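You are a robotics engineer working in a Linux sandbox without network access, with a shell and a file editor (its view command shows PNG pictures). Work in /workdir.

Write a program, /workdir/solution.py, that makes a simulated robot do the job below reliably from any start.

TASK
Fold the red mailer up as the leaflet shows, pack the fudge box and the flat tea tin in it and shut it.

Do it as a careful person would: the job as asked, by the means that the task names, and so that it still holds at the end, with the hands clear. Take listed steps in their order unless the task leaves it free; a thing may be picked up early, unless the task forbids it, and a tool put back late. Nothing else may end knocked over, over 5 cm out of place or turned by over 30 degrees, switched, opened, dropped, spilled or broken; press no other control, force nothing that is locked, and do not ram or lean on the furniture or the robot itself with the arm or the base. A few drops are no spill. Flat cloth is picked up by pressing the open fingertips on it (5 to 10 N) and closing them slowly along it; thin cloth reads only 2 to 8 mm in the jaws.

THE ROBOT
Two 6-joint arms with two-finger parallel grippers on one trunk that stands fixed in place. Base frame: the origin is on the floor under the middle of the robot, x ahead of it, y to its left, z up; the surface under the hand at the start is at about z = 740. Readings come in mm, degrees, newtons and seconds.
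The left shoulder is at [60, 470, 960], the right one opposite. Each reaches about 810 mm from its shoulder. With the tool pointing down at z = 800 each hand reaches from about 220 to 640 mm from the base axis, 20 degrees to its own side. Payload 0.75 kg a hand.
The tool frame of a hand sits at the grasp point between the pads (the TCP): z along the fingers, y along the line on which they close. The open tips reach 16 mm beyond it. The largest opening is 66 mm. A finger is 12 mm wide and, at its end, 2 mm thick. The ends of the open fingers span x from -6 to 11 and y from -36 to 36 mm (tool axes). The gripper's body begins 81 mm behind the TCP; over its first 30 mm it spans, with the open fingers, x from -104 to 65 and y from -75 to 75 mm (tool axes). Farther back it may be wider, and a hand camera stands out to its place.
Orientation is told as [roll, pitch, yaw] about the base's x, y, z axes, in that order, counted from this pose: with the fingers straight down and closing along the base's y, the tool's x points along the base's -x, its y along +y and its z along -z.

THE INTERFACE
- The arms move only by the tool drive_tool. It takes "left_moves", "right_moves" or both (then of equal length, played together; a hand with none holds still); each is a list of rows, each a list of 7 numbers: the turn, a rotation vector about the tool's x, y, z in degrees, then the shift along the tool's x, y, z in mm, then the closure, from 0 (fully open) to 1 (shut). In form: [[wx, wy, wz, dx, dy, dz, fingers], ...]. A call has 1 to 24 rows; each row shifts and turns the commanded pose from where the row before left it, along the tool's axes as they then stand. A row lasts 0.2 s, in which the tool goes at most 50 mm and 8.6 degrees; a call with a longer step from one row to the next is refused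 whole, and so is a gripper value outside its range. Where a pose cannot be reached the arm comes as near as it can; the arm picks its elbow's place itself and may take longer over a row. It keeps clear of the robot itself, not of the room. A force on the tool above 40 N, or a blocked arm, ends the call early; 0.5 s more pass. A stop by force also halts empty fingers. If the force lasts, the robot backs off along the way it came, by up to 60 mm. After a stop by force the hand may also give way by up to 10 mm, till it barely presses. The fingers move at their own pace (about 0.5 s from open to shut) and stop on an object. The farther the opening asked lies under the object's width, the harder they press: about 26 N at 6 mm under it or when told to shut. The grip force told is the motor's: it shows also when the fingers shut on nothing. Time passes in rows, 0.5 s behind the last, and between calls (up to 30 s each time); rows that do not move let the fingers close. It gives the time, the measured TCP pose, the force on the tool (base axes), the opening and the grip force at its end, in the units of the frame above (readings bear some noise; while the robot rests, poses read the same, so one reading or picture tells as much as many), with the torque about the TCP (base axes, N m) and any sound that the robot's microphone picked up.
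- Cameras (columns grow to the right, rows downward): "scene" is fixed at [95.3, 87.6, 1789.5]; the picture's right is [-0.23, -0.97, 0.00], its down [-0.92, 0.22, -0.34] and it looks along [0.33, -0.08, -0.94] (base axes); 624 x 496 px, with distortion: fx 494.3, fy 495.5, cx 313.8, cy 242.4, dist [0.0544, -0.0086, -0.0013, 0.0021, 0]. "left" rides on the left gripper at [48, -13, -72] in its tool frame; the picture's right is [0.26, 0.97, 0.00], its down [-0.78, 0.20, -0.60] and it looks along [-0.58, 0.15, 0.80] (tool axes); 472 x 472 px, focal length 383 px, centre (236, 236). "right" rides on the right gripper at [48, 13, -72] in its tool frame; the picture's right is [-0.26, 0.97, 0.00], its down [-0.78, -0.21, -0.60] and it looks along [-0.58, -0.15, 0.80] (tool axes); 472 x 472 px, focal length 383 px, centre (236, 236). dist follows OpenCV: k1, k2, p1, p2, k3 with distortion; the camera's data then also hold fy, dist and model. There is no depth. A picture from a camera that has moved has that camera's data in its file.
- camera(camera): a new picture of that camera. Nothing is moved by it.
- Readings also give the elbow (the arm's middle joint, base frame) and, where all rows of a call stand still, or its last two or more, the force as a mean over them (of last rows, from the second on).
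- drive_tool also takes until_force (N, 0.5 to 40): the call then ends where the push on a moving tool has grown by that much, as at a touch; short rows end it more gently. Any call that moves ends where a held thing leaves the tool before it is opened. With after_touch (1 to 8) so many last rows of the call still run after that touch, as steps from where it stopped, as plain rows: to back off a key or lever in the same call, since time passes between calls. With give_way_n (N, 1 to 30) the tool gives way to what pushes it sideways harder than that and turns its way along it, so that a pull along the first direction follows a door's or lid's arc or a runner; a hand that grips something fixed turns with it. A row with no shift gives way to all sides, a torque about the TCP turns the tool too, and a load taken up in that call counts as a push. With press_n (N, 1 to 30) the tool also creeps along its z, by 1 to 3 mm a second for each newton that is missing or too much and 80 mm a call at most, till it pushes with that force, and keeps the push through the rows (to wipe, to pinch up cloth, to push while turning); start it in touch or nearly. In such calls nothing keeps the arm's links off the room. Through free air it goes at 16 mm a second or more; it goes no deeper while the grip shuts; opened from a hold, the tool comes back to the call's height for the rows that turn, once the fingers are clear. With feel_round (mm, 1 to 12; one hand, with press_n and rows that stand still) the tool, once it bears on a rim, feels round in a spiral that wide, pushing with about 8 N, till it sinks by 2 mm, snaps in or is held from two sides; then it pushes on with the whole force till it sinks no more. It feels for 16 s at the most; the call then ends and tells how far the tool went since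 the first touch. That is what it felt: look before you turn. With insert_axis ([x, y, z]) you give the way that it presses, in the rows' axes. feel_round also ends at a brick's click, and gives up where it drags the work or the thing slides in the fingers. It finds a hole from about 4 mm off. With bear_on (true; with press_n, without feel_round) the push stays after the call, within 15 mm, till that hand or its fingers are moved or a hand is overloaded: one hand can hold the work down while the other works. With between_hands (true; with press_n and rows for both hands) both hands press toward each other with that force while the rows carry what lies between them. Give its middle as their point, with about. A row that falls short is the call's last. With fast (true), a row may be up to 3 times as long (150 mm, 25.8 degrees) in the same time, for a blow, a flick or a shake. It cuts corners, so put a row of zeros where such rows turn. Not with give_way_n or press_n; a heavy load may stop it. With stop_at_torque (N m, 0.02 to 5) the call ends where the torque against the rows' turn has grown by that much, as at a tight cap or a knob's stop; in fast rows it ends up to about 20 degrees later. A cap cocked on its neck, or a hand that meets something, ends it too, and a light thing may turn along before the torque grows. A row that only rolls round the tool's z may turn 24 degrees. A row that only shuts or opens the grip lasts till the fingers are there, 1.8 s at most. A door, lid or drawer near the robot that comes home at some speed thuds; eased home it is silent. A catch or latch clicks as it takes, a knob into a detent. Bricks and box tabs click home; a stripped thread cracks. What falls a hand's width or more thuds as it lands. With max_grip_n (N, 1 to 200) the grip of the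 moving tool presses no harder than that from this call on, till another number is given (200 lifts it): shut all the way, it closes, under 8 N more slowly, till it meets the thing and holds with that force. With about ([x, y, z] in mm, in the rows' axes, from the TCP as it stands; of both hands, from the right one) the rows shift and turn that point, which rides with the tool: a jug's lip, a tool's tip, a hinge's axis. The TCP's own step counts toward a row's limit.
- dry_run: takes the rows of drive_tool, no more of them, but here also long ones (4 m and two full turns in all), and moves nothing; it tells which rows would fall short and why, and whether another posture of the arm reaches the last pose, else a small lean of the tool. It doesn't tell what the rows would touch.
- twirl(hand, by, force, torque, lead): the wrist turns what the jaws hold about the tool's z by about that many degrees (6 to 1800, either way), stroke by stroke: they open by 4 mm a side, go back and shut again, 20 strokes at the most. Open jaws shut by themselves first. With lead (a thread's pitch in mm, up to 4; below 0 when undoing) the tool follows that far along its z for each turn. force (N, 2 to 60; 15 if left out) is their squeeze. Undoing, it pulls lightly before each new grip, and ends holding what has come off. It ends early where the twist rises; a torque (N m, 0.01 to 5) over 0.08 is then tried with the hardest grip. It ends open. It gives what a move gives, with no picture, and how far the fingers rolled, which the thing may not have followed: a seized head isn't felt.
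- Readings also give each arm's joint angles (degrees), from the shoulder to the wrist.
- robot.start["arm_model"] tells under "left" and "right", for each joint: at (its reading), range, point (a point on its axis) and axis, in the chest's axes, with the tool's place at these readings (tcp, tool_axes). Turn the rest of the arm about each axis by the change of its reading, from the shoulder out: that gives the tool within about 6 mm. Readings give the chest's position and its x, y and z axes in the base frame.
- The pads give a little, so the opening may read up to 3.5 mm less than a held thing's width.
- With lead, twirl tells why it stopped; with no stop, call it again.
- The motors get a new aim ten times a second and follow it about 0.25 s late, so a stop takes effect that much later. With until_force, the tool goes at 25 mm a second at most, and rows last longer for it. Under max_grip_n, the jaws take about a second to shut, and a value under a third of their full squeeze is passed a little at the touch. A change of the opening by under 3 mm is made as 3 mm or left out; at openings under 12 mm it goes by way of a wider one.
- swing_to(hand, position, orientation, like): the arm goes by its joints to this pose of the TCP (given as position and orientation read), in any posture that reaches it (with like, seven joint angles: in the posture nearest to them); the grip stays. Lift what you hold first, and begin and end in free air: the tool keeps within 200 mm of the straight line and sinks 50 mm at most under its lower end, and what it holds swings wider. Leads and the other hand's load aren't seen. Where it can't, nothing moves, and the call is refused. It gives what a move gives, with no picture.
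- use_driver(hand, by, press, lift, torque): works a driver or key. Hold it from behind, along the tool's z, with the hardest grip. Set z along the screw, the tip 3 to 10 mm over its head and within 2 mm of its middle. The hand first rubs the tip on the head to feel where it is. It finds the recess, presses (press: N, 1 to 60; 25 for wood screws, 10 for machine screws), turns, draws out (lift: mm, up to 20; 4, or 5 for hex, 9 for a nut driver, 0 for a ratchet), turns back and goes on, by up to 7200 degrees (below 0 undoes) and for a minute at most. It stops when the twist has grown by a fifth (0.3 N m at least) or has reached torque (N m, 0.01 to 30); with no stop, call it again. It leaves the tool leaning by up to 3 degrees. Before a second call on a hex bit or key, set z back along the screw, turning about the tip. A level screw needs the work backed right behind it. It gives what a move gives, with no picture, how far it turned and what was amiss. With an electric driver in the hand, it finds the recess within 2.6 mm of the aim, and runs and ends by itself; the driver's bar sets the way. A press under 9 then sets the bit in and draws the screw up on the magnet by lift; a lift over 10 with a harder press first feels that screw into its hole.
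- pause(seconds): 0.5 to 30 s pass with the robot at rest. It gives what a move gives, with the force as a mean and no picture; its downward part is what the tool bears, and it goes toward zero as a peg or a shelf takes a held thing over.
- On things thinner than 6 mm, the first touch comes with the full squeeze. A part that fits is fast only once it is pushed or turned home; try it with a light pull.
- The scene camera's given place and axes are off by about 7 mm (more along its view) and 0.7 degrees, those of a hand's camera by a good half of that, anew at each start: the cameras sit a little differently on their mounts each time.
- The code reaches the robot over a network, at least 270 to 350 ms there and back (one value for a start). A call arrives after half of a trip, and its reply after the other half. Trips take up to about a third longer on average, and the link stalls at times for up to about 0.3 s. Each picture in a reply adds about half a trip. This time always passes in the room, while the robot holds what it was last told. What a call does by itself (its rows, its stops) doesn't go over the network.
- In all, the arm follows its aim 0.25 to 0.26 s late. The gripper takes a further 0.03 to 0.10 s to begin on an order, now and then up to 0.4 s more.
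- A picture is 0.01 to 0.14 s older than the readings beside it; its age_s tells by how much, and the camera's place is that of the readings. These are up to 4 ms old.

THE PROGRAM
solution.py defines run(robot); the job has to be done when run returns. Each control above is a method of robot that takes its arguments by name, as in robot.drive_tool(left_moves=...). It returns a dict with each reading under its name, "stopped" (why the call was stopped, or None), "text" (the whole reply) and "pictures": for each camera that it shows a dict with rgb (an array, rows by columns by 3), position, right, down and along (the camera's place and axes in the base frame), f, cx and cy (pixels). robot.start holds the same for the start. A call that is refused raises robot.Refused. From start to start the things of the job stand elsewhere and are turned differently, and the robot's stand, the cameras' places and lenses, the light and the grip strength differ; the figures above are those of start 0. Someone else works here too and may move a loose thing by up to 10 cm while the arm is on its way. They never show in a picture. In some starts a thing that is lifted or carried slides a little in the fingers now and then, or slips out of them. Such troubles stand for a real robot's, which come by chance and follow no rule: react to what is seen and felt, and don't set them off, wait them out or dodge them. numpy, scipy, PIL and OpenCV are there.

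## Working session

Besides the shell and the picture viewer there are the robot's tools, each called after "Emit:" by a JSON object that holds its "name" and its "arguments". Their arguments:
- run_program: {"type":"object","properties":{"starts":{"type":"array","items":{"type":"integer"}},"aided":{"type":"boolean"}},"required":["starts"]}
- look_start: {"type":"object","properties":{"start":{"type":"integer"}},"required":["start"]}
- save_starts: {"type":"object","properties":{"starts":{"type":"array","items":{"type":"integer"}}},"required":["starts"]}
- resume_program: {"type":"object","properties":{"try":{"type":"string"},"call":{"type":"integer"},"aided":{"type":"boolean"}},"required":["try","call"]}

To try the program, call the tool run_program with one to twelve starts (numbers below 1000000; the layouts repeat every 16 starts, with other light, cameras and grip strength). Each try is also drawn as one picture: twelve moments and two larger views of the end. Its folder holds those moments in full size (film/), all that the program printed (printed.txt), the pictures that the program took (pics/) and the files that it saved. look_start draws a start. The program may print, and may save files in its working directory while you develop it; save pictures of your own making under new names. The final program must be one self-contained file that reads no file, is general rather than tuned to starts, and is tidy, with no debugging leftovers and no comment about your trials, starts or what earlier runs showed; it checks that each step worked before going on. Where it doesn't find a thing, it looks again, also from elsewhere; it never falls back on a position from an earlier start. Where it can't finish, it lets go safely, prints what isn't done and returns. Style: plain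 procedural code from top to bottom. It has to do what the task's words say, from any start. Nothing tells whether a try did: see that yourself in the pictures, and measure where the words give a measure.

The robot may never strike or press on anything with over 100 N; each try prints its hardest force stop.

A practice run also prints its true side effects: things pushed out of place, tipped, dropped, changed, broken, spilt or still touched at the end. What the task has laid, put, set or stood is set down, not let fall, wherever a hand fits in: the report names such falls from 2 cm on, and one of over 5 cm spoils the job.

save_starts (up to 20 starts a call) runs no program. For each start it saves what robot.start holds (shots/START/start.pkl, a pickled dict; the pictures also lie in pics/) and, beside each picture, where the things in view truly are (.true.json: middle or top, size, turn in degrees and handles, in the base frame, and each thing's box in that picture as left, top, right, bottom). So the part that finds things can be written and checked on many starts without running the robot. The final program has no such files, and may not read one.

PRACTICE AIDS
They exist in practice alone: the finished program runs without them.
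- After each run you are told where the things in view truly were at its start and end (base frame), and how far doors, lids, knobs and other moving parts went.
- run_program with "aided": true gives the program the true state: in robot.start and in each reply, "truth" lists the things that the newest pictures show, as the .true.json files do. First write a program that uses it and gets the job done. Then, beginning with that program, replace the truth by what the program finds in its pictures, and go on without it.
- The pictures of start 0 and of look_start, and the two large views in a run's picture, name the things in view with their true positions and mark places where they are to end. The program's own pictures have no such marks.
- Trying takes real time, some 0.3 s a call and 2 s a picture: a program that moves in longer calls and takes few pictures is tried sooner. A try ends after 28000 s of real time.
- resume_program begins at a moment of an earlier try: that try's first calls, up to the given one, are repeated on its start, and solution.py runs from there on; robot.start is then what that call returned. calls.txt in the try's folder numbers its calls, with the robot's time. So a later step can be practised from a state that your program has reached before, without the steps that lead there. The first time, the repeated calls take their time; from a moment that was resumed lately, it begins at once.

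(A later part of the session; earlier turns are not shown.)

```bash
cd /workdir; cat src/40_acts.py src/50_walls.py src/55_ears.py src/60_rolls.py
```

```text
# ---------------------------------------------------------------- working on the mailer

def along_box(v):
    return rot_z(STATE["box"][2]) @ np.array(v, float)


def tool(fingers, x):
    """Tool axes from directions in the mailer's frame."""
    return frame(along_box(fingers), along_box(x))


def own(hand, v):
    """A point or direction that is told for the right hand, mirrored for the left."""
    return np.array(v, float) * [END[hand], 1, 1]


def leaning(hand, tilt, toward, roll):
    """Axes of a tool whose top leans to the heading `toward` and whose x has the heading `roll`.

    Headings count from the hand's own end of the mailer (0) to the lid (90)."""
    if hand == "left":
        toward, roll = 180 - toward, 180 - roll
    return rot_z(STATE["box"][2] + toward) @ rot_y(tilt) @ rot_z(roll - toward - 180) @ TOOL_DOWN


def spot(point, axes, at=TIP, gap=None, push=(0, 0, 0)):
    """A station in the mailer's frame."""
    return station(to_room(point), axes, at, gap, along_box(push))


def shifted(goal, by=(0, 0, 0), back=0.0, **changes):
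    """A station without its push, moved in the mailer's frame and drawn back along the fingers."""
    return dict(goal, **{"point": goal["point"] + along_box(by) - back * goal["axes"][:, 2], "push": np.zeros(3), **changes})


def here(hand):
    return station(true_point(hand), wanted_pose(hand)[1])


def tip_place(hand, at=TIP):
    return to_box(true_point(hand, at))


def bent(name, angle):
    """The folds with one panel at an angle; an inner wall shares its angle with the narrow wall top."""
    if name.endswith("inner"):
        top = np.interp(angle, [0, 105], [0, 90])
        return {**STATE["folds"], name: angle - top, name.replace("inner", "top"): top}
    return {**STATE["folds"], name: angle}


def crease(name, folds):
    """A panel's crease at its middle, the way out along the panel, and the way that its inner face looks."""
    _, out, place, _ = PANELS[name]
    axes, origin = panel_poses(folds)[name]
    return origin + axes @ (out * place + UP * CARD / 2), axes @ out, axes @ UP


def go_aloft(robot, hand, gap=None):
    return swing_joints(robot, {hand: [np.r_[ALOFT, STATE[hand]["want"][3:]]]}, gap=gap, rest=0)


def travel(robot, hand, goal, near=(0, 0, 0, 0, 60, 0)):
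    """Takes a free hand to a station; the wrist turns high up at the side, to the posture nearest to `near`."""
    q = inverse(hand, goal["point"] - goal["axes"] @ goal["at"], goal["axes"], near)
    if not within_limits(q):
        raise Failed(f"the {hand} arm cannot reach {np.round(goal['point'])}")
    now = STATE[hand]["want"]
    postures = [np.r_[ALOFT, now[3:]], np.r_[ALOFT, q[3:]], q]
    if q[4] * now[4] < 0 or not STATE[hand].get("aim_known", True):
        middle = np.r_[ALOFT, (now[3:] + q[3:]) / 2]
        middle[4] = 25 * np.sign(now[4])
        swing_joints(robot, {hand: [postures.pop(0), middle]}, rest=0)
        swing_to(robot, hand, np.r_[middle[:4], 25 * np.sign(q[4]), middle[5]])
    return swing_joints(robot, {hand: postures}, gap=goal["gap"])


def leading_corner(axes, way=-UP):
    """The corner of the shut fingertips that comes first when they move along `way` in the mailer's frame."""
    return TIP + [5, 1.5, 0] * np.clip(5 * along_box(way) @ axes, -1, 1)


def finger_tip(axes, side, gap):
    """The inner edge of the tip of that open finger which lies towards `side`."""
    return TIP + [0, np.sign(axes[:, 1] @ along_box(side)) * gap / 2, 0]


def hold_down(robot, hand, place, lean, force=14.0, above=90.0):
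    axes = leaning(hand, *lean)
    goal = spot(own(hand, [*place, CARD]), axes, leading_corner(axes), gap=0.0)
    travel(robot, hand, shifted(goal, above * UP))
    move(robot, {hand: [shifted(goal, 12 * UP)]}, step=15, rest=0)
    return move(robot, {hand: [goal, dict(goal, push=-force * UP)]}, step=4)


def lift_off(robot, hands, by=70.0):
    return move(robot, {hand: [shifted(here(hand), k * UP) for k in (0, 8, by)] for hand in hands}, step=15)


def shove(robot, places, goal):
    """Presses two fingertips on flat card and slides the mailer to a new place and turn."""
    box, axes = STATE["box"], {hand: frame([-0.1, -0.45 * SIDE[hand], -1], [-1, 0, 0]) for hand in SIDE}
    middle, change = np.append(np.mean(list(places.values()), axis=0), 0), wrap(goal[2] - box[2])
    routes = {hand: [] for hand in SIDE}
    for k in np.linspace(0, 1, int(abs(change) / 6) + 2):
        centre = (1 - k) * to_room(middle) + k * to_room(middle, goal)
        for hand in SIDE:
            point = centre + rot_z(box[2] + k * change) @ ([*places[hand], CARD] - middle)
            drag = 4 * unit(point - routes[hand][-1]["point"]) if routes[hand] else 0
            routes[hand].append(station(point, axes[hand], leading_corner(axes[hand]), 0.0, drag - 6 * UP))
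    for hand in SIDE:
        travel(robot, hand, shifted(routes[hand][0], 80 * UP))
    move(robot, {hand: [shifted(routes[hand][0], 12 * UP)] for hand in SIDE}, step=15, rest=0)
    move(robot, {hand: [shifted(routes[hand][0]), routes[hand][0]] for hand in SIDE}, step=4)
    move(robot, routes, step=12)
    STATE["box"] = np.array(goal, float)
    lift_off(robot, SIDE, 80)


def prise_up(robot, hand, name, length, beside, x, top=80.0):
    """Butts an upright fingertip against the edge of a flat panel and lets friction take the panel up."""
    pivot, out, _ = crease(name, bent(name, 0))
    axes = tool(-UP - 0.14 * out, x)
    at = finger_tip(axes, out, 44)
    edge = (pivot + beside + out * length) * [1, 1, 0]
    travel(robot, hand, spot(edge + 6 * out + 70 * UP, axes, at, 44.0))
    move(robot, {hand: [spot(edge + 6 * out + 8 * UP, axes, at)]}, step=15, rest=0)
    move(robot, {hand: [spot(edge + 4 * out, axes, at, push=-2 * UP), spot(edge, axes, at, push=-8 * out - 2 * UP)]}, step=3)
    say("edge", hand, at)
    beside = beside + out * np.clip((tip_place(hand, at) - edge) @ out, -4, 1)
    route = []
    for angle in np.linspace(0, top, 12)[1:]:
        pivot, way, face = crease(name, bent(name, angle))
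        route.append(spot(pivot + beside + way * length - face, axes, at, push=-8 * cos(angle) * out - 5 * sin(angle) * UP))
    move(robot, {hand: route}, step=7, rest=0)
    say("top", hand, at)
    return move(robot, {hand: [spot(pivot + beside + way * (length + 16), axes, at)]}, step=6)


def fold_over(robot, hand, name, length, beside, x, top, force):
    """Takes a raised panel over its crease with the inner face of one finger, a little below its edge."""
    out = PANELS[name][1]
    route = []
    for angle in np.linspace(18, top, int(top / 9)):
        pivot, way, face = crease(name, bent(name, angle))
        gap = np.interp(angle, [40, 70, 110, 150], [44, 20, 20, 0])
        axes = tool(-UP - np.interp(angle, [60, 130], [0.14, 0.42]) * out, x)
        point = pivot + beside - face * CARD / 2 + (way * length - 12 * UP if angle < 90 else way * (length - 12))
        route.append(spot(point, axes, finger_tip(axes, out, gap), gap, face * force * angle / top))
    move(robot, {hand: [shifted(route[0], 8 * out + 60 * UP), shifted(route[0], 8 * out + 5 * UP)]}, step=12, rest=0)
    move(robot, {hand: route}, step=7)
    say("over", hand, route[-1]["at"])
    return route


# ---------------------------------------------------------------- front and back wall

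# For wall angles of 0, 30, 60, 90, 120, 140 and 160: the ear's angle, and the fingers' slant within the ear's plane.
WALL_ANGLES = [0, 30, 60, 90, 120, 140, 160]
EAR_GRIPS = {"front": ([45, 40, 25, 0, -12, -24, -34], [0, 15, 32, 45, 45, 42, 37], -1, [0, 0, 0, 90, 50, -50]),
             "back": ([45, 40, 25, 0, -20, -30, -35], [0, 15, 28, 30, 30, 28, 24], 1, [0, 0, 0, -110, -50, 150])}


def ear_grip(wall, angle, ear=None, gap=None, down=0.0):
    """The right hand on a wall's right ear, close to the ear's crease."""
    ears, slants, flip, _ = EAR_GRIPS[wall]
    slant, name = np.interp(angle, WALL_ANGLES, slants), f"right {wall} ear"
    folds = {wall: angle, name: np.interp(angle, WALL_ANGLES, ears) if ear is None else ear}
    (pivot, up, _), out = crease(wall, folds), crease(name, folds)[1]
    axes = tool(-out * cos(slant) - up * sin(slant), flip * (out * sin(slant) - up * cos(slant)))
    return spot(pivot + [85, 0, 0] + 42 * up + 9 * out, axes, gap=gap, push=-down * UP)


def raise_wall(robot, wall, top=157.0):
    name = f"right {wall} ear"
    hold_down(robot, "left", [25, -4], (22, -2, 180))
    say("hold", "left")
    prise_up(robot, "right", name, 46.8, 65 * PANELS[wall][1], [0, -1, 0], 95)
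    seen(robot, **{name: 45})
    say("free", "right")
    grip = ear_grip(wall, 0, STATE["folds"][name], 24.0)
    lift_off(robot, ["right"], 50)
    travel(robot, "right", shifted(grip, 50 * UP, 55), EAR_GRIPS[wall][3])
    move(robot, {"right": [shifted(grip, back=55)]}, step=12, rest=0)
    move(robot, {"right": [grip]}, step=6)
    say("around", "right")
    move(robot, {"right": [dict(grip, gap=0.0)]}, step=2, rest=3)
    say("grip", "right")
    move(robot, {"right": [ear_grip(wall, a, down=a / 12) for a in np.linspace(6, 60, 10)]}, step=5)
    STATE["folds"].update({wall: 60, name: 25})
    say("60", "right")
    move(robot, {"left": [shifted(here("left"), by) for by in ([0, 0, 0], [0, 0, 10], [-25, 0, 80], [-170, 0, 130])]}, step=20)
    for a0, a1 in ((60, 90), (90, 125), (125, top)):
        move(robot, {"right": [ear_grip(wall, a, down=5) for a in np.linspace(a0, a1, 6)[1:]]}, step=5)
        STATE["folds"].update({wall: a1, name: np.interp(a1, WALL_ANGLES, EAR_GRIPS[wall][0])})
        say(f"{a1}", "right")
    goal = ear_grip(wall, top, down=5)
    for _ in range(5):
        above = true_point("right")[2] - goal["point"][2]
        if above < 0.7:
            break
        goal["push"] = goal["push"] - min(above, 3) * UP
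        move(robot, {"right": [goal]})
        say("press", "right")
    move(robot, {"right": [ear_grip(wall, a, down=2) for a in np.linspace(top, 88, 9)[1:]]}, step=6)
    STATE["folds"].update({wall: 88, name: 0})
    say("back", "right")
    grip = ear_grip(wall, 88, gap=24.0)
    move(robot, {"right": [grip, shifted(grip, back=70)]}, step=8)
    say("free", "right")
    move(robot, {"right": [shifted(grip, [40, 0, 70], 70)]}, step=15)


# ---------------------------------------------------------------- ears

# Rows of an ear's angle and the tool's lean at it.
EAR_LEANS = {"front": [(-30, 50, -6, 35), (30, 50, -12, 35), (75, 50, -9, 46), (120, 49, -1, 62), (158, 49, 7, 77)],
             "back": [(-30, 48, 30, 146), (30, 46, 19, 128), (75, 46, 4, 110), (120, 47, -8, 93), (158, 48, -18, 77)]}


def lean_at(table, angle):
    columns = np.array(table, float).T
    return [np.interp(angle, columns[0], column) for column in columns[1:]]


def ear_push(hand, wall, angle, force=0.0):
    """The shut fingertips low on the outside of an ear, where they cannot bend its wall back."""
    name = f"{hand} {wall} ear"
    _, out, face = crease(name, {wall: 90, name: angle})
    axes = leaning(hand, *lean_at(EAR_LEANS[wall], angle))
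    clear = CARD / 2 + np.abs(along_box(face) @ axes) @ [5, 1.5, 0]
    point = own(hand, [85, 52.5 * PANELS[wall][1][1], np.interp(angle, [30, 158], [14, 9.5])]) + 36 * out - clear * face
    return spot(point, axes, gap=0.0, push=force * face)


def fold_ear(robot, hand, wall, top=158.0):
    """Pushes an ear round until it nearly lies along its wall, so that it springs back to about square."""
    name = f"{hand} {wall} ear"
    start = ear_push(hand, wall, -30)
    travel(robot, hand, shifted(start, 20 * UP, 70), [0, 0, 0, -90, -50, -40])
    move(robot, {hand: [start]}, step=10, rest=0)
    say("behind", hand)
    for a0, a1 in ((-30, 30), (30, 80), (80, 120), (120, top)):
        STATE["folds"][name] = a1
        move(robot, {hand: [ear_push(hand, wall, a, np.interp(a, [0, 90], [0, 3])) for a in np.linspace(a0, a1, 6)[1:]]}, step=7, rest=1)
        say(f"{wall} {a1}", hand)
    back = [ear_push(hand, wall, a) for a in np.linspace(top, 72, 8)[1:]]
    STATE["folds"][name] = 0.6 * (top - 12)
    move(robot, {hand: back + [shifted(back[-1], back=90)]}, step=12, swing=8, rest=0)
    say("out", hand)


def fold_ears(robot, hand):
    hold_down(robot, OTHER[hand], [30, -6], (16, -30, 90))
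    say("hold", OTHER[hand])
    seen(robot)
    for wall in ("front", "back"):
        fold_ear(robot, hand, wall)
    lift_off(robot, [OTHER[hand]], 90)
    go_aloft(robot, OTHER[hand])


def carried(goal, box):
    """A station as it would be with the mailer at another place and turn."""
    return dict(goal, point=to_room(to_box(goal["point"]), box), axes=rot_z(box[2] - STATE["box"][2]) @ goal["axes"])


def carry(robot, hand, goal):
    """Takes the mailer by its front wall and slides it to a new place and turn."""
    pivot, up, _ = crease("front", STATE["folds"])
    grip = spot(pivot + own(hand, [42, 0, 0]) + 36 * up, leaning(hand, 10, -20, 180), gap=36.0)
    travel(robot, hand, shifted(grip, 70 * UP))
    move(robot, {hand: [grip, dict(grip, gap=0.0)]}, step=7, rest=3)
    say("grip", hand)
    grip = carried(grip, goal)
    move(robot, {hand: [dict(grip, gap=0.0)]}, step=8, swing=3, rest=2)
    STATE["box"] = np.array(goal, float)
    move(robot, {hand: [grip, shifted(grip, 70 * UP)]}, step=8, rest=0)
    say("carried", hand)


# ---------------------------------------------------------------- the double side walls

def on_inner_wall(hand, outer, inner, radius):
    """A point on the outside of an inner wall, and the way that the wall folds there."""
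    name = f"{hand} inner"
    pivot, way, face = crease(name, {**bent(name, inner), f"{hand} outer": outer})
    return pivot + radius * way - face * CARD / 2, face


def lift_side(robot, hand):
    """Prises an inner wall off the table and, by its root, stands the outer wall up."""
    name = f"{hand} inner"
    hold_down(robot, OTHER[hand], [22, -4], (16, -30, 90))
    say("hold", OTHER[hand])
    seen(robot)
    prise_up(robot, hand, name, 55.7, [0, -24, 0], [0, 1, 0], 95)
    seen(robot, **{name: 23, f"{hand} top": 23})
    say("prised", hand)
    lift_off(robot, [hand], 50)
    axes, route = leaning(hand, 50, -5, 45), []
    for outer, inner in zip(np.linspace(8, 83, 10), np.linspace(46, 52, 10)):
        point, face = on_inner_wall(hand, outer, inner, 12)
        route.append(spot(point + [0, -10, 0], axes, leading_corner(axes, face), 0.0, face * outer / 30))
    travel(robot, hand, shifted(route[0], own(hand, [60, 0, 30]), 30), [0, 0, 0, -90, -50, -40])
    move(robot, {hand: [shifted(route[0], own(hand, [50, 0, -4])), shifted(route[0])]}, step=8)
    say("under", hand)
    for k in range(3):
        move(robot, {hand: route[3 * k + 1:3 * k + 4]}, step=6)
        STATE["folds"].update({f"{hand} outer": 30 * k + 30, name: 35 + 5 * k, f"{hand} top": 35 + 5 * k})
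        say(f"lift {k}", hand)
    STATE["folds"].update({f"{hand} outer": 47, name: 23, f"{hand} top": 23})
    move(robot, {hand: [shifted(goal) for goal in route[:2:-1]] + [shifted(route[3], back=70)]}, step=10)
    say("out", hand)
    lift_off(robot, [OTHER[hand]], 90)
    go_aloft(robot, OTHER[hand])


def astride(hand, outer, inner, lean, radius=32.0):
    """Open fingers over a side wall's corner: one on the inner wall, the other on or behind the outer wall."""
    upper, face = on_inner_wall(hand, outer, inner, radius)
    pivot, way, inward = crease(f"{hand} outer", {f"{hand} outer": outer})
    span = pivot + np.interp(inner, [110, 170], [42, 28]) * way - inward * CARD / 2 - upper
    slope = min(np.degrees(np.arctan2(-span[2], END[hand] * span[0])), 50)
    span = np.linalg.norm(span) * own(hand, [cos(slope), 0, -sin(slope)])
    fingers = leaning(hand, *lean, 0)[:, 2] @ rot_z(STATE["box"][2])
    span[1] = -(span @ fingers) / fingers[1]
    axes = tool(fingers, END[hand] * np.cross(span, fingers))
    push = face * np.interp(inner, [40, 80, 120, 170], [1, 4, 4, 0]) + inward * np.interp(inner, [80, 110], [0, 3.5])
    return spot(upper + span * [0.5, 0, 0.5] + [0, 2, 0], axes, gap=min(np.linalg.norm(span), 64), push=push)


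def grip_front(robot, hand, force=10.0):
    """Holds the mailer down by its front wall, with the wall upright."""
    axes = leaning(hand, 24, 0, 180)
    pivot, up, _ = crease("front", STATE["folds"])
    grip = spot(pivot + own(hand, [42, 0, 0]) + 40 * up, axes, gap=36.0)
    travel(robot, hand, shifted(grip, 70 * UP))
    STATE["folds"]["front"] = 90.0
    upright = spot(pivot + own(hand, [42, 0, 40]), axes, gap=0.0)
    move(robot, {hand: [grip, upright]}, step=7, rest=3)
    move(robot, {hand: [dict(upright, push=-force * UP)]})


def grip_back_ear(robot, hand, force=10.0):
    """Holds the mailer down by a folded back ear, with the back wall upright."""
    name, route = f"{hand} back ear", []
    for angle in (STATE["folds"]["back"], 93):
        folds = {"back": angle, name: 88}
        (pivot, up, _), out = crease("back", folds), crease(name, folds)[1]
        route.append(spot(pivot + own(hand, [85, 0, 0]) + 30 * up + 34 * out, leaning(hand, angle - 60, -88, 90), gap=0.0))
    travel(robot, hand, shifted(route[0], back=70, gap=30.0))
    move(robot, {hand: [dict(route[0], gap=30.0), route[0]]}, step=7, rest=3)
    STATE["folds"]["back"] = 93.0
    move(robot, {hand: [route[1], dict(route[1], push=-force * UP)]}, step=4, swing=4)


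def let_go(robot, hand, gap=30.0):
    goal = station(wanted_pose(hand)[0] + wanted_pose(hand)[1] @ TIP, wanted_pose(hand)[1])
    move(robot, {hand: [goal, dict(goal, gap=gap)]}, step=3, rest=2)
    move(robot, {hand: [shifted(goal, 30 * UP, 50)]}, step=10, rest=0)


ROLL_WAY = [(35, 50, 40, -70), (55, 62, 40, -70), (72, 75, 40, -70), (88, 84, 40, -72), (120, 87, 36, -78), (150, 89, 30, -86),
            (178, 90, 26, -90)]


def roll_in(robot, hand):
    """Pinches an inner wall down against the outer one until its tab clicks into the base."""
    seen(robot)
    stations = {}
    for inner in np.linspace(35, 178, 19):
        outer, tilt, toward = lean_at(ROLL_WAY, inner)
        stations[inner] = astride(hand, outer, inner, (tilt, toward))
    route = list(stations.values())
    travel(robot, hand, shifted(route[0], own(hand, [25, 0, 20]), 40))
    move(robot, {hand: [shifted(route[0], own(hand, [15, 0, 0])), route[0]]}, step=8)
    say("at", hand)
    for k in range(6):
        move(robot, {hand: route[3 * k + 1:3 * k + 4]}, step=5)
        inner = list(stations)[3 * k + 3]
        STATE["folds"] = {**bent(f"{hand} inner", inner), f"{hand} outer": lean_at(ROLL_WAY, inner)[0]}
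        say(f"roll {inner:.0f} gap {opening(hand)}", hand)
    move(robot, {hand: [dict(route[-1], gap=0.0)]}, step=2, rest=3)
    say(f"shut {opening(hand)}", hand)
    move(robot, {hand: [dict(route[-1], gap=0.0, push=route[-1]["push"] - 8 * UP)]}, rest=2)
    say(f"down {opening(hand)}", hand)
    move(robot, {hand: [shifted(route[-1], gap=40.0)]}, step=3, rest=2)
    say("open", hand)
    move(robot, {hand: [shifted(route[-1], back=70, gap=40.0)]}, step=10)
    say("out", hand)
```

```bash
cd /workdir; cat dev/harness.py dev/e17.py dev/e18.py dev/dry.py dev/b.sh
```

```text
import pickle, os, traceback
np.set_printoptions(linewidth=220, suppress=True, precision=1)
DEV = dict(n=0, truth=None, log=[], parts={})
SHORT = {'front wall':'F','back wall':'B','lid':'LID','tuck flap':'TUCK'}
for _s in ('left','right'):
    for _a,_b in (('front ear','fe'),('back ear','be'),('outer wall','out'),('wall top','top'),('inner wall','in'),('lid wing','wing')): SHORT[_s+' '+_a]=_s[0].upper()+_b
class Spy:
    def __init__(s, r): s.r=r; s.start=r.start; s.Refused=r.Refused; DEV['truth']=r.start.get('truth')
    def __getattr__(s, name):
        def call(**k):
            r=getattr(s.r,name)(**k); DEV['n']+=1
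            if r.get('truth') is not None: DEV['truth']=r['truth']
            if r.get('stopped'): print('   !!',DEV['n'],r['stopped'][:150])
            odd={a:b for a,b in r.items() if not a.startswith(('left','right','chest')) and a not in('stopped','text','clock','truth','pictures','taken')}
            odd.pop('stops so far',0); odd={a:b for a,b in odd.items() if not a.startswith('stopped')}
            if odd: print('   ##',DEV['n'],odd)
            return r
        return call
def angles():
    t=DEV['truth'] or []; o={SHORT[a['name'][11:]]:a['now'] for a in t if 'now' in a}
    DEV['parts'].update(o)
    m=[(a['centre'],a['yaw'],a['tilt']) for a in t if a['name']=='red mailer']
    return ' '.join(f'{k}={v:.0f}' for k,v in sorted(o.items()) if abs(v)>=2)+(' box %.0f %.0f %.0f yaw %.0f tilt %.0f'%(*m[0][0],m[0][1],m[0][2]) if m else '')
def say(tag='',hands=(),at=TIP):
    s=''
    for h in ([hands] if isinstance(hands,str) else hands):
        p,ax=wanted_pose(h); s+=f' {h[0]}:{to_box(true_point(h,at))} e{(true_point(h,at)-p-ax@at)@rot_z(STATE["box"][2])} F{np.round(force_on(h)@rot_z(STATE["box"][2]))}'
    print(f'[{DEV["n"]}] {tag}{s} | {angles()}'); pickle.dump((STATE,DEV['n'],DEV['truth'],DEV['parts']),open(f'{DEV["n"]}.ck','wb'))
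def snap(robot,cam,name):
    p=look(robot,cam); cv2.imwrite(f'{name}.png',p['rgb'][...,::-1]); pickle.dump((p,DEV['truth'],{k:v for k,v in STATE.items()}),open(name+'.pic','wb')); return p
def checkpoint(name):
    print('CHECKPOINT',name,'call',DEV['n'],'clock',STATE['reply'].get('clock')); pickle.dump((STATE,DEV['n'],DEV['truth'],DEV['parts']),open(name+'.ck','wb'))
def restore(path):
    s,DEV['n'],DEV['truth'],*p=pickle.load(open('/workdir/runs/'+path+'.ck','rb')); STATE.update(s); DEV['parts'].update(*p)
def run(robot):
    try: main(Spy(robot))
    except Exception: print(traceback.format_exc()[-900:])
def bx(v): return rot_z(STATE['box'][2])@np.array(v,float)
def stn(p,ax,**k):
    if 'push' in k: k['push']=bx(k['push'])
    return station(to_room(p),ax,**k)
def goto(robot,h,p,ax,gap=0.0,at=TIP):
    swing_joints(robot,{h:[inverse(h,to_room(p)-ax@at,ax,STATE[h]['want'])]},gap=gap)
def hyst(robot,h):
    q0=STATE[h]['want'].copy(); out=[]
    for w in [1,.6,.2,-.2,-.5,-.8,-1.1,-1.4,-1.8,-1.2,-.6,0,.5,.8,1.1,1.4,1.8,-1,1,-1]:
        STATE[h]['way']=np.full(6,float(w)); send(robot,{h:[(*aim_for(h),1.0)]*2}); print(w,np.round((true_joints(h)-q0)/FRICTION,1))
    STATE[h]['way']=-np.ones(6)
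PIV={'front wall':(0,-51.5),'back wall':(0,51.5),'left outer wall':(-88,0),'right outer wall':(88,0)}
def tbox():
    t=DEV['truth']; m=[a for a in t if a['name']=='red mailer']
    if not m: return None
    A=[(0,0)];B=[m[0]['centre'][:2]]
    for a in t:
        if a['name'][11:] in PIV: A.append(PIV[a['name'][11:]]); B.append(a['pivot'][:2])
    A=np.array(A,float);B=np.array(B,float)
    return fit(lambda b:(A@rot_z(b[2])[:2,:2].T+b[:2]-B).ravel(),[*m[0]['centre'][:2],m[0]['yaw']],[5,5,.5],[1],3)
def track():
    b=tbox()
    if b is None: return
    if 'gauge' not in STATE: STATE['gauge']=STATE['box']-b
    STATE['box']=b+STATE['gauge']
LONG={'F':'front','B':'back','LID':'lid','TUCK':'tuck'}
for _s in ('left','right'):
    for _a,_b in (('front ear','fe'),('back ear','be'),('outer','out'),('top','top'),('inner','in'),('wing','wing')): LONG[_s[0].upper()+_b]=_s+' '+_a
def seen(robot,**k):
    """truth stands in for vision; k = expected (for dry runs)"""
    angles(); track(); STATE['folds'].update({LONG[a]:b for a,b in DEV['parts'].items()})

def tpos(h,at=TIP):
    b=tbox()
    return to_box(true_point(h,at),b+STATE['gauge']) if b is not None else None
def stepwise(robot,routes,tag='',**k):
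    for i in range(max(map(len,routes.values()))):
        move(robot,{h:[r[i]] for h,r in routes.items()},rest=0,**k)
        s=''
        for h in SIDE:
            at=routes[h][i]['at'] if h in routes else TIP; p,ax=wanted_pose(h)
            s+=f' {h[0]}:{tpos(h,at)} e{(true_point(h,at)-p-ax@at)@rot_z(STATE["box"][2])} F{np.round(force_on(h)@rot_z(STATE["box"][2]))}'
        print(f'{tag}{i}{s} | {angles()}')
def main(robot):
    restore('024_start13/151'); seen(robot)
    go_aloft(robot,'left')
    lift_side(robot,'right'); look(robot,'scene'); seen(robot); say('done')
    grip_back_ear(robot,'left'); say('ear','left'); let_go(robot,'left'); say('free','left')
    grip_front(robot,'left'); say('front','left')
    roll_in(robot,'right'); look(robot,'scene'); seen(robot); say('done')
def main(robot):
    restore('025_start13/174'); seen(robot)
    roll_in(robot,'right'); look(robot,'scene'); seen(robot); say('done')
"""python3 dev/dry.py exp.py : runs main() against an ideal robot and reports clearances"""
import sys
exec(open('/workdir/dev/geo.py').read()); exec(open('/workdir/dev/harness.py').read())
exec(open(sys.argv[1]).read())
_pc={}
def clouds():
    k=(tuple(sorted(STATE.get('folds',{}).items())),tuple(STATE['box']))
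    if k not in _pc: _pc[k]=panel_cloud(STATE.get('folds',{}))
    return _pc[k]
WORST={}
def note(k,d):
    WORST[k]=min(WORST.get(k,1e9),d)
def row_check(qs,moving):
    cl={h:hand_cloud(h,q,g) for h,(q,g) in qs.items()}
    for h in moving:
        q,gap=qs[h]; p,ax=forward(h,q); A=np.vstack(list(cl[h].values()))
        for k,v in cl[h].items(): note(f'{h[0]}.{k[0] if k[0]=="f" else k}~table',v[:,2].min()-TABLE+(11 if k[0]=='f' else 0))
        note(f'{h[0]}~plat',np.maximum(A[:,0]-PLAT[0],A[:,2]-PLAT[1]).min()); note(f'{h[0]}~leaflet',(600+0.2*(A[:,2]-TABLE)-A[:,0]).min())
        note(f'{h[0]}~lim',min((q-LIMITS[:,0]).min(),(LIMITS[:,1]-q).min())+3); note(f'{h[0]}~sing',abs(q[4])-3); note(f'{h[0]}~reach',q[2]-25)
        for n,C in clouds().items():
            if C[:,2].max()<TABLE+4: continue
            L=(C-p)@ax
            for k,V in hand_parts(h,gap).items():
                E=surf(V)[1]; note(f'{h[0]}.{k[0] if k[0]=="f" else k}~{n}',(L@E[:,:3].T+E[:,3]).max(1).min()-1.5+(10 if k[0]=='f' else 0))
    if np.linalg.norm(forward('left',qs['left'][0])[0]-forward('right',qs['right'][0])[0])<400:
        note('hands',cKDTree(np.vstack(list(cl['left'].values()))).query(np.vstack(list(cl['right'].values())))[0].min()-10)
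def sync():
    r=STATE['reply']=dict(STATE['reply'],stopped=None)
    for h in SIDE:
        q=STATE[h]['want']-STATE[h]['offset']; p,ax=forward(h,q)
        r[h+'_position']=p; r[h+'_orientation']=Rotation.from_matrix(ax@TOOL_DOWN).as_euler('xyz',degrees=True); r[h+'_joint angles']=np.insert(q,2,0); r[h+'_grip_width']=max(STATE[h]['gap'],2.)
def follow(robot,paths,rest=1,**o):
    n=max(len(p) for p in paths.values()); DEV['n']+=n
    for i in range(n):
        for h,p in paths.items(): q,g,f=p[min(i,len(p)-1)]; STATE[h].update(want=q,gap=g,push=f)
        if i%2==0 or i==n-1: row_check({h:(STATE[h]['want'],STATE[h]['gap']) for h in SIDE},paths)
    sync(); return True
def swing_to(robot,hand,q):
    follow(robot,{hand:[(x,STATE[hand]['gap'],np.zeros(3)) for x in joint_line(hand,STATE[hand]['want'],q)]}); WORST.pop(hand[0]+'~sing',0)
def say(tag='',hands=(),at=None):
    print(f'{tag:12s}',' '.join(f'{k}:{d-(10 if ".f~" in k else 0):.0f}' for k,d in WORST.items() if d<8),*[STATE[h]['want'].round() for h in ([hands] if isinstance(hands,str) else hands)] if '-q' in sys.argv else []); WORST.clear()
def nop(*a,**k): return True
track0=track; track=snap=checkpoint=look=settle=nop
def seen(robot,**k):
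    if not DEV.get('once'): DEV['once']=1; STATE['folds'].update({LONG[a]:b for a,b in DEV['parts'].items()}); track0()
    STATE['folds'].update({a.replace('_',' '):b for a,b in k.items()})
class Fake:
    def __getattr__(s,n): return lambda **k: STATE['reply']
main(Fake()); say('end')
#!/bin/bash
cd /workdir; cat src/*.py dev/harness.py "$@" > solution.py; python3 -m py_compile solution.py && echo built
```

```bash
cd /workdir; ls runs; cat runs/027_start13/printed.txt; ls runs/027_start13 runs/027_start13/film; cat dev/geo.py dev/opt.py
```

```text
002_start1
003_start1
004_start13
005_start13
006_start13
007_start13
008_start13
008_start4
009_start13
010_start13
011_start13
012_start13
013_start13
014_start13
015_start13
016_start13
017_start13
018_start13
019_start13
020_start13
021_start13
022_start13
023_start13
024_start13
025_start13
026_start13
027_start13
[157] hold l:[-22.3  -3.1   3.2] e[-1.6 -2.5 -0.7] F[-2.  1. 28.] | B=77 F=80 Lbe=85 Lfe=87 Rbe=86 Rfe=81 box 379 -6 741 yaw -90 tilt 0
[160] edge r:[207.2 -25.6   1.1] e[-1.5 -1.6  1.1] F[12. -7.  9.] | B=77 F=80 Lbe=85 Lfe=87 Rbe=86 Rfe=81 box 379 -6 741 yaw -90 tilt 0
[161] top r:[149.3 -27.   55.1] e[ 7.4 -3.  -8.6] F[ 4. -1.  1.] | B=77 F=80 Lbe=85 Lfe=87 Rbe=86 Rfe=81 Rin=14 Rout=8 Rtop=65 box 379 -6 741 yaw -90 tilt 0
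[162] prised r:[119.9 -24.5  81.5] e[ 2.3 -0.6 -1.1] F[ 2. -0. -2.] | B=77 F=80 Lbe=85 Lfe=87 Rbe=86 Rfe=81 Rin=10 Rout=25 Rtop=57 box 379 -6 741 yaw -90 tilt 0
[167] under r:[163.1  -7.7  17.2] e[ 1.4 -0.3 -2.7] F[ 2. -2.  1.] | B=77 F=80 Lbe=85 Lfe=87 Rbe=86 Rfe=81 Rin=6 Rout=12 Rtop=42 box 379 -6 741 yaw -90 tilt 0
[168] lift 0 r:[145.1  -5.9  49.1] e[-0.1  1.5  1.3] F[ 3. -1. -2.] | B=77 F=80 Lbe=85 Lfe=87 Rbe=86 Rfe=81 Rin=6 Rout=32 Rtop=44 box 379 -6 741 yaw -90 tilt 0
[169] lift 1 r:[116.9  -6.4  67.7] e[-1.7  1.   1.7] F[ 3. -1. -2.] | B=77 F=80 Lbe=85 Lfe=87 Rbe=86 Rfe=81 Rin=6 Rout=58 Rtop=44 box 379 -6 741 yaw -90 tilt 0
[170] lift 2 r:[83.5 -8.9 72.6] e[ 0.2  0.7 -2.2] F[ 3. -0.  4.] | B=77 F=80 Lbe=85 Lfe=87 Rbe=88 Rfe=88 Rin=6 Rout=84 Rtop=48 box 379 -6 741 yaw -90 tilt 0
[171] out r:[199.6 -13.1  92.2] e[ 0.9 -1.  -0.6] F[-2.  3. -2.] | B=77 F=80 Lbe=85 Lfe=87 Rbe=86 Rfe=88 Rin=4 Rout=41 Rtop=32 box 379 -6 741 yaw -90 tilt 0
[174] done | B=77 F=80 Lfe=87 Rbe=86 Rfe=88 Rin=4 Rout=41 Rtop=32 box 379 -5 741 yaw -90 tilt 0
[177] ear l:[-87.   15.4  29.8] e[-0.9 -0.6  0.1] F[ 2.  0. 18.] | B=93 F=80 Lbe=88 Lfe=87 Rin=4 Rout=40 Rtop=32 box 383 -5 742 yaw -88 tilt 0
[179] free l:[-88.4 -13.4  99.3] e[-1.3 -2.2 -2.3] F[ 4.  1. -2.] | B=85 F=80 Lbe=85 Lfe=87 Rin=4 Rout=40 Rtop=32 box 383 -5 741 yaw -88 tilt 0
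[184] front l:[-41.8 -51.9  39.9] e[ 0.2 -0.4 -1.6] F[ 1. -1. 15.] | B=82 F=89 Lbe=85 Lfe=87 Rin=4 Rout=40 Rtop=31 box 379 -9 742 yaw -90 tilt 0
[188] at r:[148.3   0.2  63.1] e[-0.  -1.8 -0.8] F[ 3. -1.  1.] | B=82 F=89 Lbe=85 Lfe=87 Rbe=86 Rfe=88 Rin=7 Rout=48 Rtop=44 box 379 -9 742 yaw -90 tilt 0
[189] roll 59 gap 63.5 r:[109.8  -0.3  65.8] e[ 0.  -2.3 -2.6] F[ 4. -0.  1.] | B=82 F=89 Lbe=85 Lfe=87 Rbe=86 Rfe=88 Rin=6 Rout=76 Rtop=42 box 380 -9 742 yaw -90 tilt 0
[190] roll 83 gap 53.0 r:[83.2  0.9 53.2] e[ 4.6 -1.1 -4.6] F[ 4. -0.  3.] | B=82 F=89 Lbe=85 Lfe=87 Rbe=90 Rfe=90 Rin=11 Rout=90 Rtop=73 box 380 -9 741 yaw -90 tilt 0
[191] roll 106 gap 40.2 r:[72.2 -1.1 47.8] e[-1.3 -3.1 -1.3] F[ 3. -0.  4.] | B=83 F=89 Lbe=85 Lfe=87 Rbe=90 Rfe=90 Rin=27 Rout=90 Rtop=85 box 379 -9 741 yaw -90 tilt 0
[192] roll 130 gap 32.0 r:[72.8 -0.8 40.2] e[-1.5 -2.8  0. ] F[ 1. -1.  4.] | B=83 F=89 Lbe=85 Lfe=87 Rbe=90 Rfe=90 Rin=46 Rout=90 Rtop=90 box 379 -9 741 yaw -90 tilt 0
   !! 193 stopped in row 4 (right hand): the held thing left the tool; the commanded pose is now the measured one
[193] roll 154 gap 22.8 r:[77.5  1.1 35.8] e[0.3 0.1 0.3] F[ 3. -1.  1.] | B=84 F=89 Lbe=85 Lfe=87 Rbe=90 Rfe=90 Rin=66 Rout=90 Rtop=91 box 380 -8 741 yaw -90 tilt 0
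[194] roll 178 gap 17.2 r:[78.8  5.1 35.6] e[-5.4  3.1  6.8] F[4. 2. 3.] | B=84 F=89 Lbe=85 Lfe=87 Rbe=90 Rfe=90 Rin=93 Rout=90 Rtop=76 box 382 -6 741 yaw -88 tilt 0
[195] shut 17.0 r:[78.7  5.2 35.6] e[-5.5  3.2  6.8] F[4. 1. 3.] | B=84 F=89 Lbe=85 Lfe=87 Rbe=90 Rfe=90 Rin=94 Rout=90 Rtop=76 box 382 -6 741 yaw -88 tilt 0
[196] down 16.8 r:[78.9  5.3 35.6] e[-5.3  3.3  6.8] F[ 2. -0. 16.] | B=84 F=89 Lbe=85 Lfe=87 Rbe=90 Rfe=90 Rin=96 Rout=90 Rtop=74 box 382 -6 741 yaw -88 tilt 0
[197] open r:[82.2  5.8 30.1] e[-1.9  3.8  1.3] F[-2.  2.  4.] | B=84 F=88 Lbe=85 Lfe=87 Rbe=89 Rfe=89 Rin=83 Rout=88 Rtop=77 box 382 -7 741 yaw -89 tilt 0
[198] out r:[ 85.6 -31.   89.4] e[ 1.4 -2.3 -2.3] F[-3.  2. -1.] | B=84 F=89 Lbe=85 Lfe=87 Rbe=86 Rfe=88 Rin=53 Rout=52 Rtop=51 box 378 -10 742 yaw -91 tilt 0
[199] done | B=84 F=89 Lbe=85 Lfe=87 Rbe=86 Rfe=88 Rin=53 Rout=52 Rtop=51 box 378 -10 742 yaw -91 tilt 0
runs/027_start13:
157.ck
160.ck
161.ck
162.ck
167.ck
168.ck
169.ck
170.ck
171.ck
174.ck
177.ck
179.ck
184.ck
188.ck
189.ck
190.ck
191.ck
192.ck
193.ck
194.ck
195.ck
196.ck
197.ck
198.ck
199.ck
calls.txt
film
film.png
pics
printed.txt
solution.py

runs/027_start13/film:
00_404s.png
01_405s.png
02_405s.png
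03_426s.png
04_452s.png
05_476s.png
06_476s.png
07_506s.png
08_533s.png
09_553s.png
10_553s.png
11_553s.png
"""offline geometry checks"""
import glob
exec(''.join(open(f).read() for f in sorted(glob.glob('/workdir/src/*.py'))))
np.set_printoptions(linewidth=220, suppress=True, precision=1)
from scipy.spatial import ConvexHull, cKDTree
def boxpts(x,y,z): return np.array([[a,b,c] for a in x for b in y for c in z],float)
def hand_parts(hand,gap):
    P={}
    for s in (1,-1):
        g=gap/2
        P['f+' if s>0 else 'f-']=np.array([[x,s*(g+y),z] for x,y,z in [(-2,0,16),(8,0,16),(-2,1.5,16),(8,1.5,16),(-24,4,-50),(30,4,-50),(-24,26,-50),(28,26,-50),(-24,4,-81),(20,4,-81),(-24,28,-81),(20,28,-81)]])
    P['rail']=boxpts((-25,15),(-75,75),(-81,-111)); P['motor']=boxpts((-30,30),(-37,37),(-111,-200))
    P['d405']=boxpts((-104,-65),(-25,25),(-85,-140)); P['mount']=boxpts((-70,-25),(-15,15),(-120,-145))
    c=-13*SIDE[hand]; P['cam']=boxpts((38,65),(c-14,c+14),(-72,-105))
    return P
_cache={}
def surf(V,n=250):
    k=V.round(1).tobytes()
    if k not in _cache:
        H=ConvexHull(V); r=np.random.default_rng(0); T=V[H.simplices]
        a=np.linalg.norm(np.cross(T[:,1]-T[:,0],T[:,2]-T[:,0]),axis=1); i=r.choice(len(T),n,p=a/a.sum()); w=r.dirichlet([.5,.5,.5],n)
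        _cache[k]=(np.vstack([V,(T[i]*w[:,:,None]).sum(1)]),H.equations)
    return _cache[k]
def hand_cloud(hand,q,gap):
    p,ax,pts,_=chain(hand,q); o={k:p+surf(V)[0]@ax.T for k,V in hand_parts(hand,gap).items()}
    t=np.linspace(0,1,12)[:,None]; line=pts[2]*(1-t)+pts[3]*t
    o['arm']=np.vstack([line+d*30 for d in np.vstack([np.eye(3),-np.eye(3)])]); return o
def panel_cloud(folds):
    o={}
    for n,(ax,org) in panel_poses(folds).items():
        V=PANELS[n][3]; lo,hi=V.min(0),V.max(0); g=np.array([[x,y,1.5] for x in np.arange(lo[0],hi[0],4) for y in np.arange(lo[1],hi[1],4)])
        g=g[[cv2.pointPolygonTest(V[:,:2].astype(np.float32),(float(a),float(b)),False)>=0 for a,b,_ in g]]
        e=np.vstack([a+(b-a)*np.linspace(0,1,15)[:,None] for a,b in zip(V,np.roll(V,1,0))])
        o[n]=to_room(np.vstack([g,e])@ax.T+org)
    return o
def check(tag,poses,folds=None,near=3):
    """poses: hand -> (point in box frame, axes (room), at, gap)"""
    out=tag; cl={}
    for h,(pt,ax,at,gap) in poses.items():
        p=to_room(pt)-ax@np.array(at,float); q=inverse(h,p,ax,STATE.get(h,{}).get('want',np.array([40,20,90,0,60,0])))
        if q is None: out+=f' {h} UNREACH'; continue
        STATE.setdefault(h,{})['want']=q; cl[h]=hand_cloud(h,q,gap)
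        low=min((v[:,2].min()-TABLE,k) for k,v in cl[h].items() if k[0]!='f')
        A=np.vstack(list(cl[h].values())); plat=np.maximum(A[:,0]-PLAT[0],A[:,2]-PLAT[1]).min()
        out+=f' | {h[0]} q{q.round(0)}{"" if within_limits(q) else " LIMIT"} low {low[0]:.0f}({low[1]}) plat {plat:.0f} xmax {A[:,0].max():.0f}'
        if folds is not None:
            for n,C in panel_cloud(folds).items():
                L=(C-p)@ax
                for k,V in hand_parts(h,gap).items():
                    E=surf(V)[1]; d=(L@E[:,:3].T+E[:,3]).max(1).min()-1.5
                    if d<(near if k[0]!='f' else -1.5): out+=f' [{k}~{n} {d:.0f}]'
    if len(cl)==2:
        d=min((cKDTree(a).query(b)[0].min(),ka,kb) for ka,a in cl['left'].items() for kb,b in cl['right'].items()); out+=f' || hands {d[0]:.0f} {d[1]}/{d[2]}'
    print(out)
PLAT=(190,833)
def bx(v): return rot_z(STATE['box'][2])@np.array(v,float)
def tilted(tilt,toward,roll):
    """tool whose top leans by tilt toward box heading `toward`; x (small camera side) toward box heading roll"""
    f=-np.array([sin(tilt)*cos(toward),sin(tilt)*sin(toward),cos(tilt)]); k=np.cross([0,0,-1],f)
    R=turn(unit(k)*tilt) if tilt else np.eye(3)
    return f,R@[cos(roll),sin(roll),0]
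def margins(hand,q,gap,clouds,tree=None,skip=()):
    p,ax=forward(hand,q); cl=hand_cloud(hand,q,gap); A=np.vstack(list(cl.values()))
    m={'table':min(v[:,2].min() for k,v in cl.items() if k[0]!='f')-TABLE-3,'plat':np.maximum(A[:,0]-PLAT[0],A[:,2]-PLAT[1]).min(),
       'leaf':(600+0.2*(A[:,2]-TABLE)-A[:,0]).min(),'lim':2*min((q-LIMITS[:,0]).min(),(LIMITS[:,1]-q).min()),'sing':2*(abs(q[4])-8),'reach':1.5*(q[2]-35)}
    if tree is not None: m['hands']=tree.query(A)[0].min()-5
    for n,C in clouds.items():
        L=(C-p)@ax
        for k,V in hand_parts(hand,gap).items():
            if k[0]=='f' and n in skip: continue
            E=surf(V)[1]; d=(L@E[:,:3].T+E[:,3]).max(1).min()-1.5
            m[k+'~'+n]=d*2+8 if k[0]=='f' else d
    return m
def standing(folds_list):
    o={}
    for f in folds_list:
        for n,C in panel_cloud(f).items():
            if C[:,2].max()>TABLE+5: o[n]=np.vstack([o[n],C[::2]]) if n in o else C[::2]
    return o
def qof(hand,pt,ax,at,near=(0,0,0,0,60,0)): return inverse(hand,to_room(pt)-ax@np.array(at,float),ax,near)
def best(hand,pts,others,folds_list,tilts=range(10,51,10),towards=range(0,360,20),rolls=range(0,360,30),gap=0,skip=(),show=4,cap=25):
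    tree=cKDTree(np.vstack([v for h,pt,ax,at,g in others for v in hand_cloud(h,qof(h,pt,ax,at),g).values()])) if others else None
    cl=standing(folds_list); R=[]
    for t in tilts:
        for w in towards:
            for r in rolls:
                f,x=tilted(t,w,r); ax=tool(f,x); worst=(1e9,'')
                for pt in pts:
                    q=qof(hand,pt,ax,TIP)
                    if q is None: worst=(-99,'');break
                    m=margins(hand,q,gap,cl,tree,skip); worst=min(worst,min((v,k) for k,v in m.items()))
                    if worst[0]<-10: break
                if worst[0]>-10: R.append((min(worst[0],cap)-t*0.1,worst,t,w,r,q))
    R.sort(key=lambda a:-a[0])
    for a in R[:show]: print(f'  {a[1][0]:.0f} {a[1][1]} tilt {a[2]} toward {a[3]} roll {a[4]} q{a[5].round()}')
def dp(hand,ways,others,tilts,towards,rolls,cap=20,near=(0,0,0,0,60,0),w=0.03):
    """ways: list of dict(p, folds, skip, ok(f), gap, at)"""
    tree=cKDTree(np.vstack([v for h,pt,ax,at,g in others for v in hand_cloud(h,qof(h,pt,ax,at),g).values()])) if others else None
    L=[]
    for W in ways:
        cl=standing([W['folds']]); C=[]
        for t in tilts:
            for a in towards:
                if 'ok' in W and not W['ok'](np.array([sin(t)*cos(a),sin(t)*sin(a),cos(t)])): continue
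                for r in rolls:
                    q=qof(hand,W['p'],leaning('right',t,a,r),W.get('at',TIP),near)
                    if q is None or not within_limits(q,6) or abs(q[4])<16 or q[4]*near[4]<0: continue
                    v,k=min((v,k) for k,v in margins(hand,q,W.get('gap',0),cl,tree,W.get('skip',())).items())
                    if v>-10: C.append((v,k,t,a,r,q))
        L.append(C)
    pen=lambda C: np.array([max(cap-c[0],0)**2/10 for c in C]); cost=pen(L[0]); back=[]
    for A,B in zip(L,L[1:]):
        qa=np.array([c[5] for c in A]); qb=np.array([c[5] for c in B]); D=cost[:,None]+w*((qa[:,None,3:]-qb[None,:,3:])**2).sum(2)/30
        back.append(D.argmin(0)); cost=D.min(0)+pen(B)
    i=[cost.argmin()]
    for b in back[::-1]: i.append(b[i[-1]])
    for W,C,j in zip(ways,L,i[::-1]): c=C[j]; print(f'  {W.get("tag")}: {c[0]:.0f} {c[1]} lean {c[2:5]} q{c[5].round()}')
exec(open('/workdir/dev/geo.py').read())
from scipy.optimize import minimize
BOXES=[(370,10,-85),(385,-10,-95),(365,0,-95)]
def prep(ways,holder):
    W=[]
    for b in BOXES:
        STATE['box']=np.array(b,float)
        tree=cKDTree(np.vstack([v for h,pt,lean,g in holder for v in hand_cloud(h,qof(h,pt,leaning('right',*lean),TIP),g).values()])) if holder else None
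        W.append((b,tree,[standing([dict(w['folds'],**e) for e in w.get('extra',[{}])]) for w in ways]))
    return W
def ev(hand,w,lean,W,i,near):
    worst=(1e9,''); pen=0; qs=[]
    for b,tree,cl in W:
        STATE['box']=np.array(b,float); ax=leaning('right',*lean); q=qof(hand,w['p'],ax,w['at'](ax) if 'at' in w else TIP,near)
        if q is None: return 1e3,(-99,'reach'),np.array(near,float)
        m=margins(hand,q,w.get('gap',0),cl[i],tree,w.get('skip',())); worst=min(worst,min((v,k) for k,v in m.items())); qs.append(q)
        pen+=sum(max(w.get('cap',20)-v,0)**2/20 for k,v in m.items() if not k.startswith(('f+','f-')))+sum(max(10-v,0)**2/20 for k,v in m.items() if k.startswith(('f+','f-')))
    return pen/len(W)+(w['cost'](leaning('right',*lean)) if 'cost' in w else 0),worst,qs[0]
def vec(l): return np.array([l[0]*cos(l[1]),l[0]*sin(l[1]),l[2]],float)
def unvec(v): return (np.hypot(v[0],v[1]),heading(v),v[2])
def tune(hand,ways,leans,holder,near=(0,0,0,0,60,0),smooth=0.004,rounds=3):
    W=prep(ways,holder); V=[vec(l) for l in leans]; Q=[None]*len(V)
    for i in range(len(V)): Q[i]=ev(hand,ways[i],unvec(V[i]),W,i,Q[i-1] if i else near)[2]
    for r in range(rounds):
        for i in range(len(V)):
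            def f(v):
                c,_,q=ev(hand,ways[i],unvec(v),W,i,Q[i])
                return c+sum(smooth*(((v-V[j])*[1,1,.35])**2).sum()+smooth*.15*((q-Q[j])[3:]**2).sum() for j in (i-1,i+1) if 0<=j<len(V))
            V[i]=minimize(f,V[i],method='Nelder-Mead',options=dict(initial_simplex=V[i]+np.vstack([[0,0,0],np.diag([6,6,18])])/(1+r/2),maxfev=40)).x
            Q[i]=ev(hand,ways[i],unvec(V[i]),W,i,Q[i])[2]
    for i,w in enumerate(ways):
        c,worst,q=ev(hand,w,unvec(V[i]),W,i,Q[i]); print(' ',w['tag'],np.round(unvec(V[i])),f'cost {c:.1f} worst {worst[0]:.0f} {worst[1]}',q.round())
def grid(hand,ways,holder,tilts,towards,rolls,near,smooth=0.004,refine=True):
    W=prep(ways,holder); W1=W[:1]; L=[]
    for i,w in enumerate(ways):
        C=[]
        for t in tilts:
            for a in towards:
                for r in rolls:
                    c,worst,q=ev(hand,w,(t,a,r),W1,i,near)
                    if q[4]*near[4]>0 and c<300: C.append((c,(t,a,r),q))
        L.append(C)
    cost=np.array([c[0] for c in L[0]]); back=[]
    for A,B in zip(L,L[1:]):
        qa=np.array([c[2] for c in A]); qb=np.array([c[2] for c in B]); D=cost[:,None]+smooth*.5*((qa[:,None,3:]-qb[None,:,3:])**2).sum(2)
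        back.append(D.argmin(0)); cost=D.min(0)+np.array([c[0] for c in B])
    i=[cost.argmin()]
    for b in back[::-1]: i.append(b[i[-1]])
    leans=[list(C[j][1]) for C,j in zip(L,i[::-1])]
    for k in range(1,len(leans)): leans[k][2]=leans[k-1][2]+wrap(leans[k][2]-leans[k-1][2])
    tune(hand,ways,leans,holder,L[0][i[-1]][2],smooth,rounds=2)
```

```bash
cd /workdir; ls shots shots/13 shots/13/pics 2>/dev/null; python3 -c "
import json
t=json.load(open('start0/pics/000_scene.true.json')) if __import__('os').path.exists('start0/pics/000_scene.true.json') else None
print(json.dumps(t)[:3000])
"; ls start0 start0/pics
```

```text
shots:
0
1
10
11
12
13
14
15
2
3
4
5
6
7
8
9

shots/13:
pics
start.pkl

shots/13/pics:
000_left.json
000_left.png
000_left.true.json
000_right.json
000_right.png
000_right.true.json
000_scene.json
000_scene.png
000_scene.true.json
null
start0:
pics

start0/pics:
000_left.json
000_left.png
000_right.json
000_right.png
000_scene.json
000_scene.png
```

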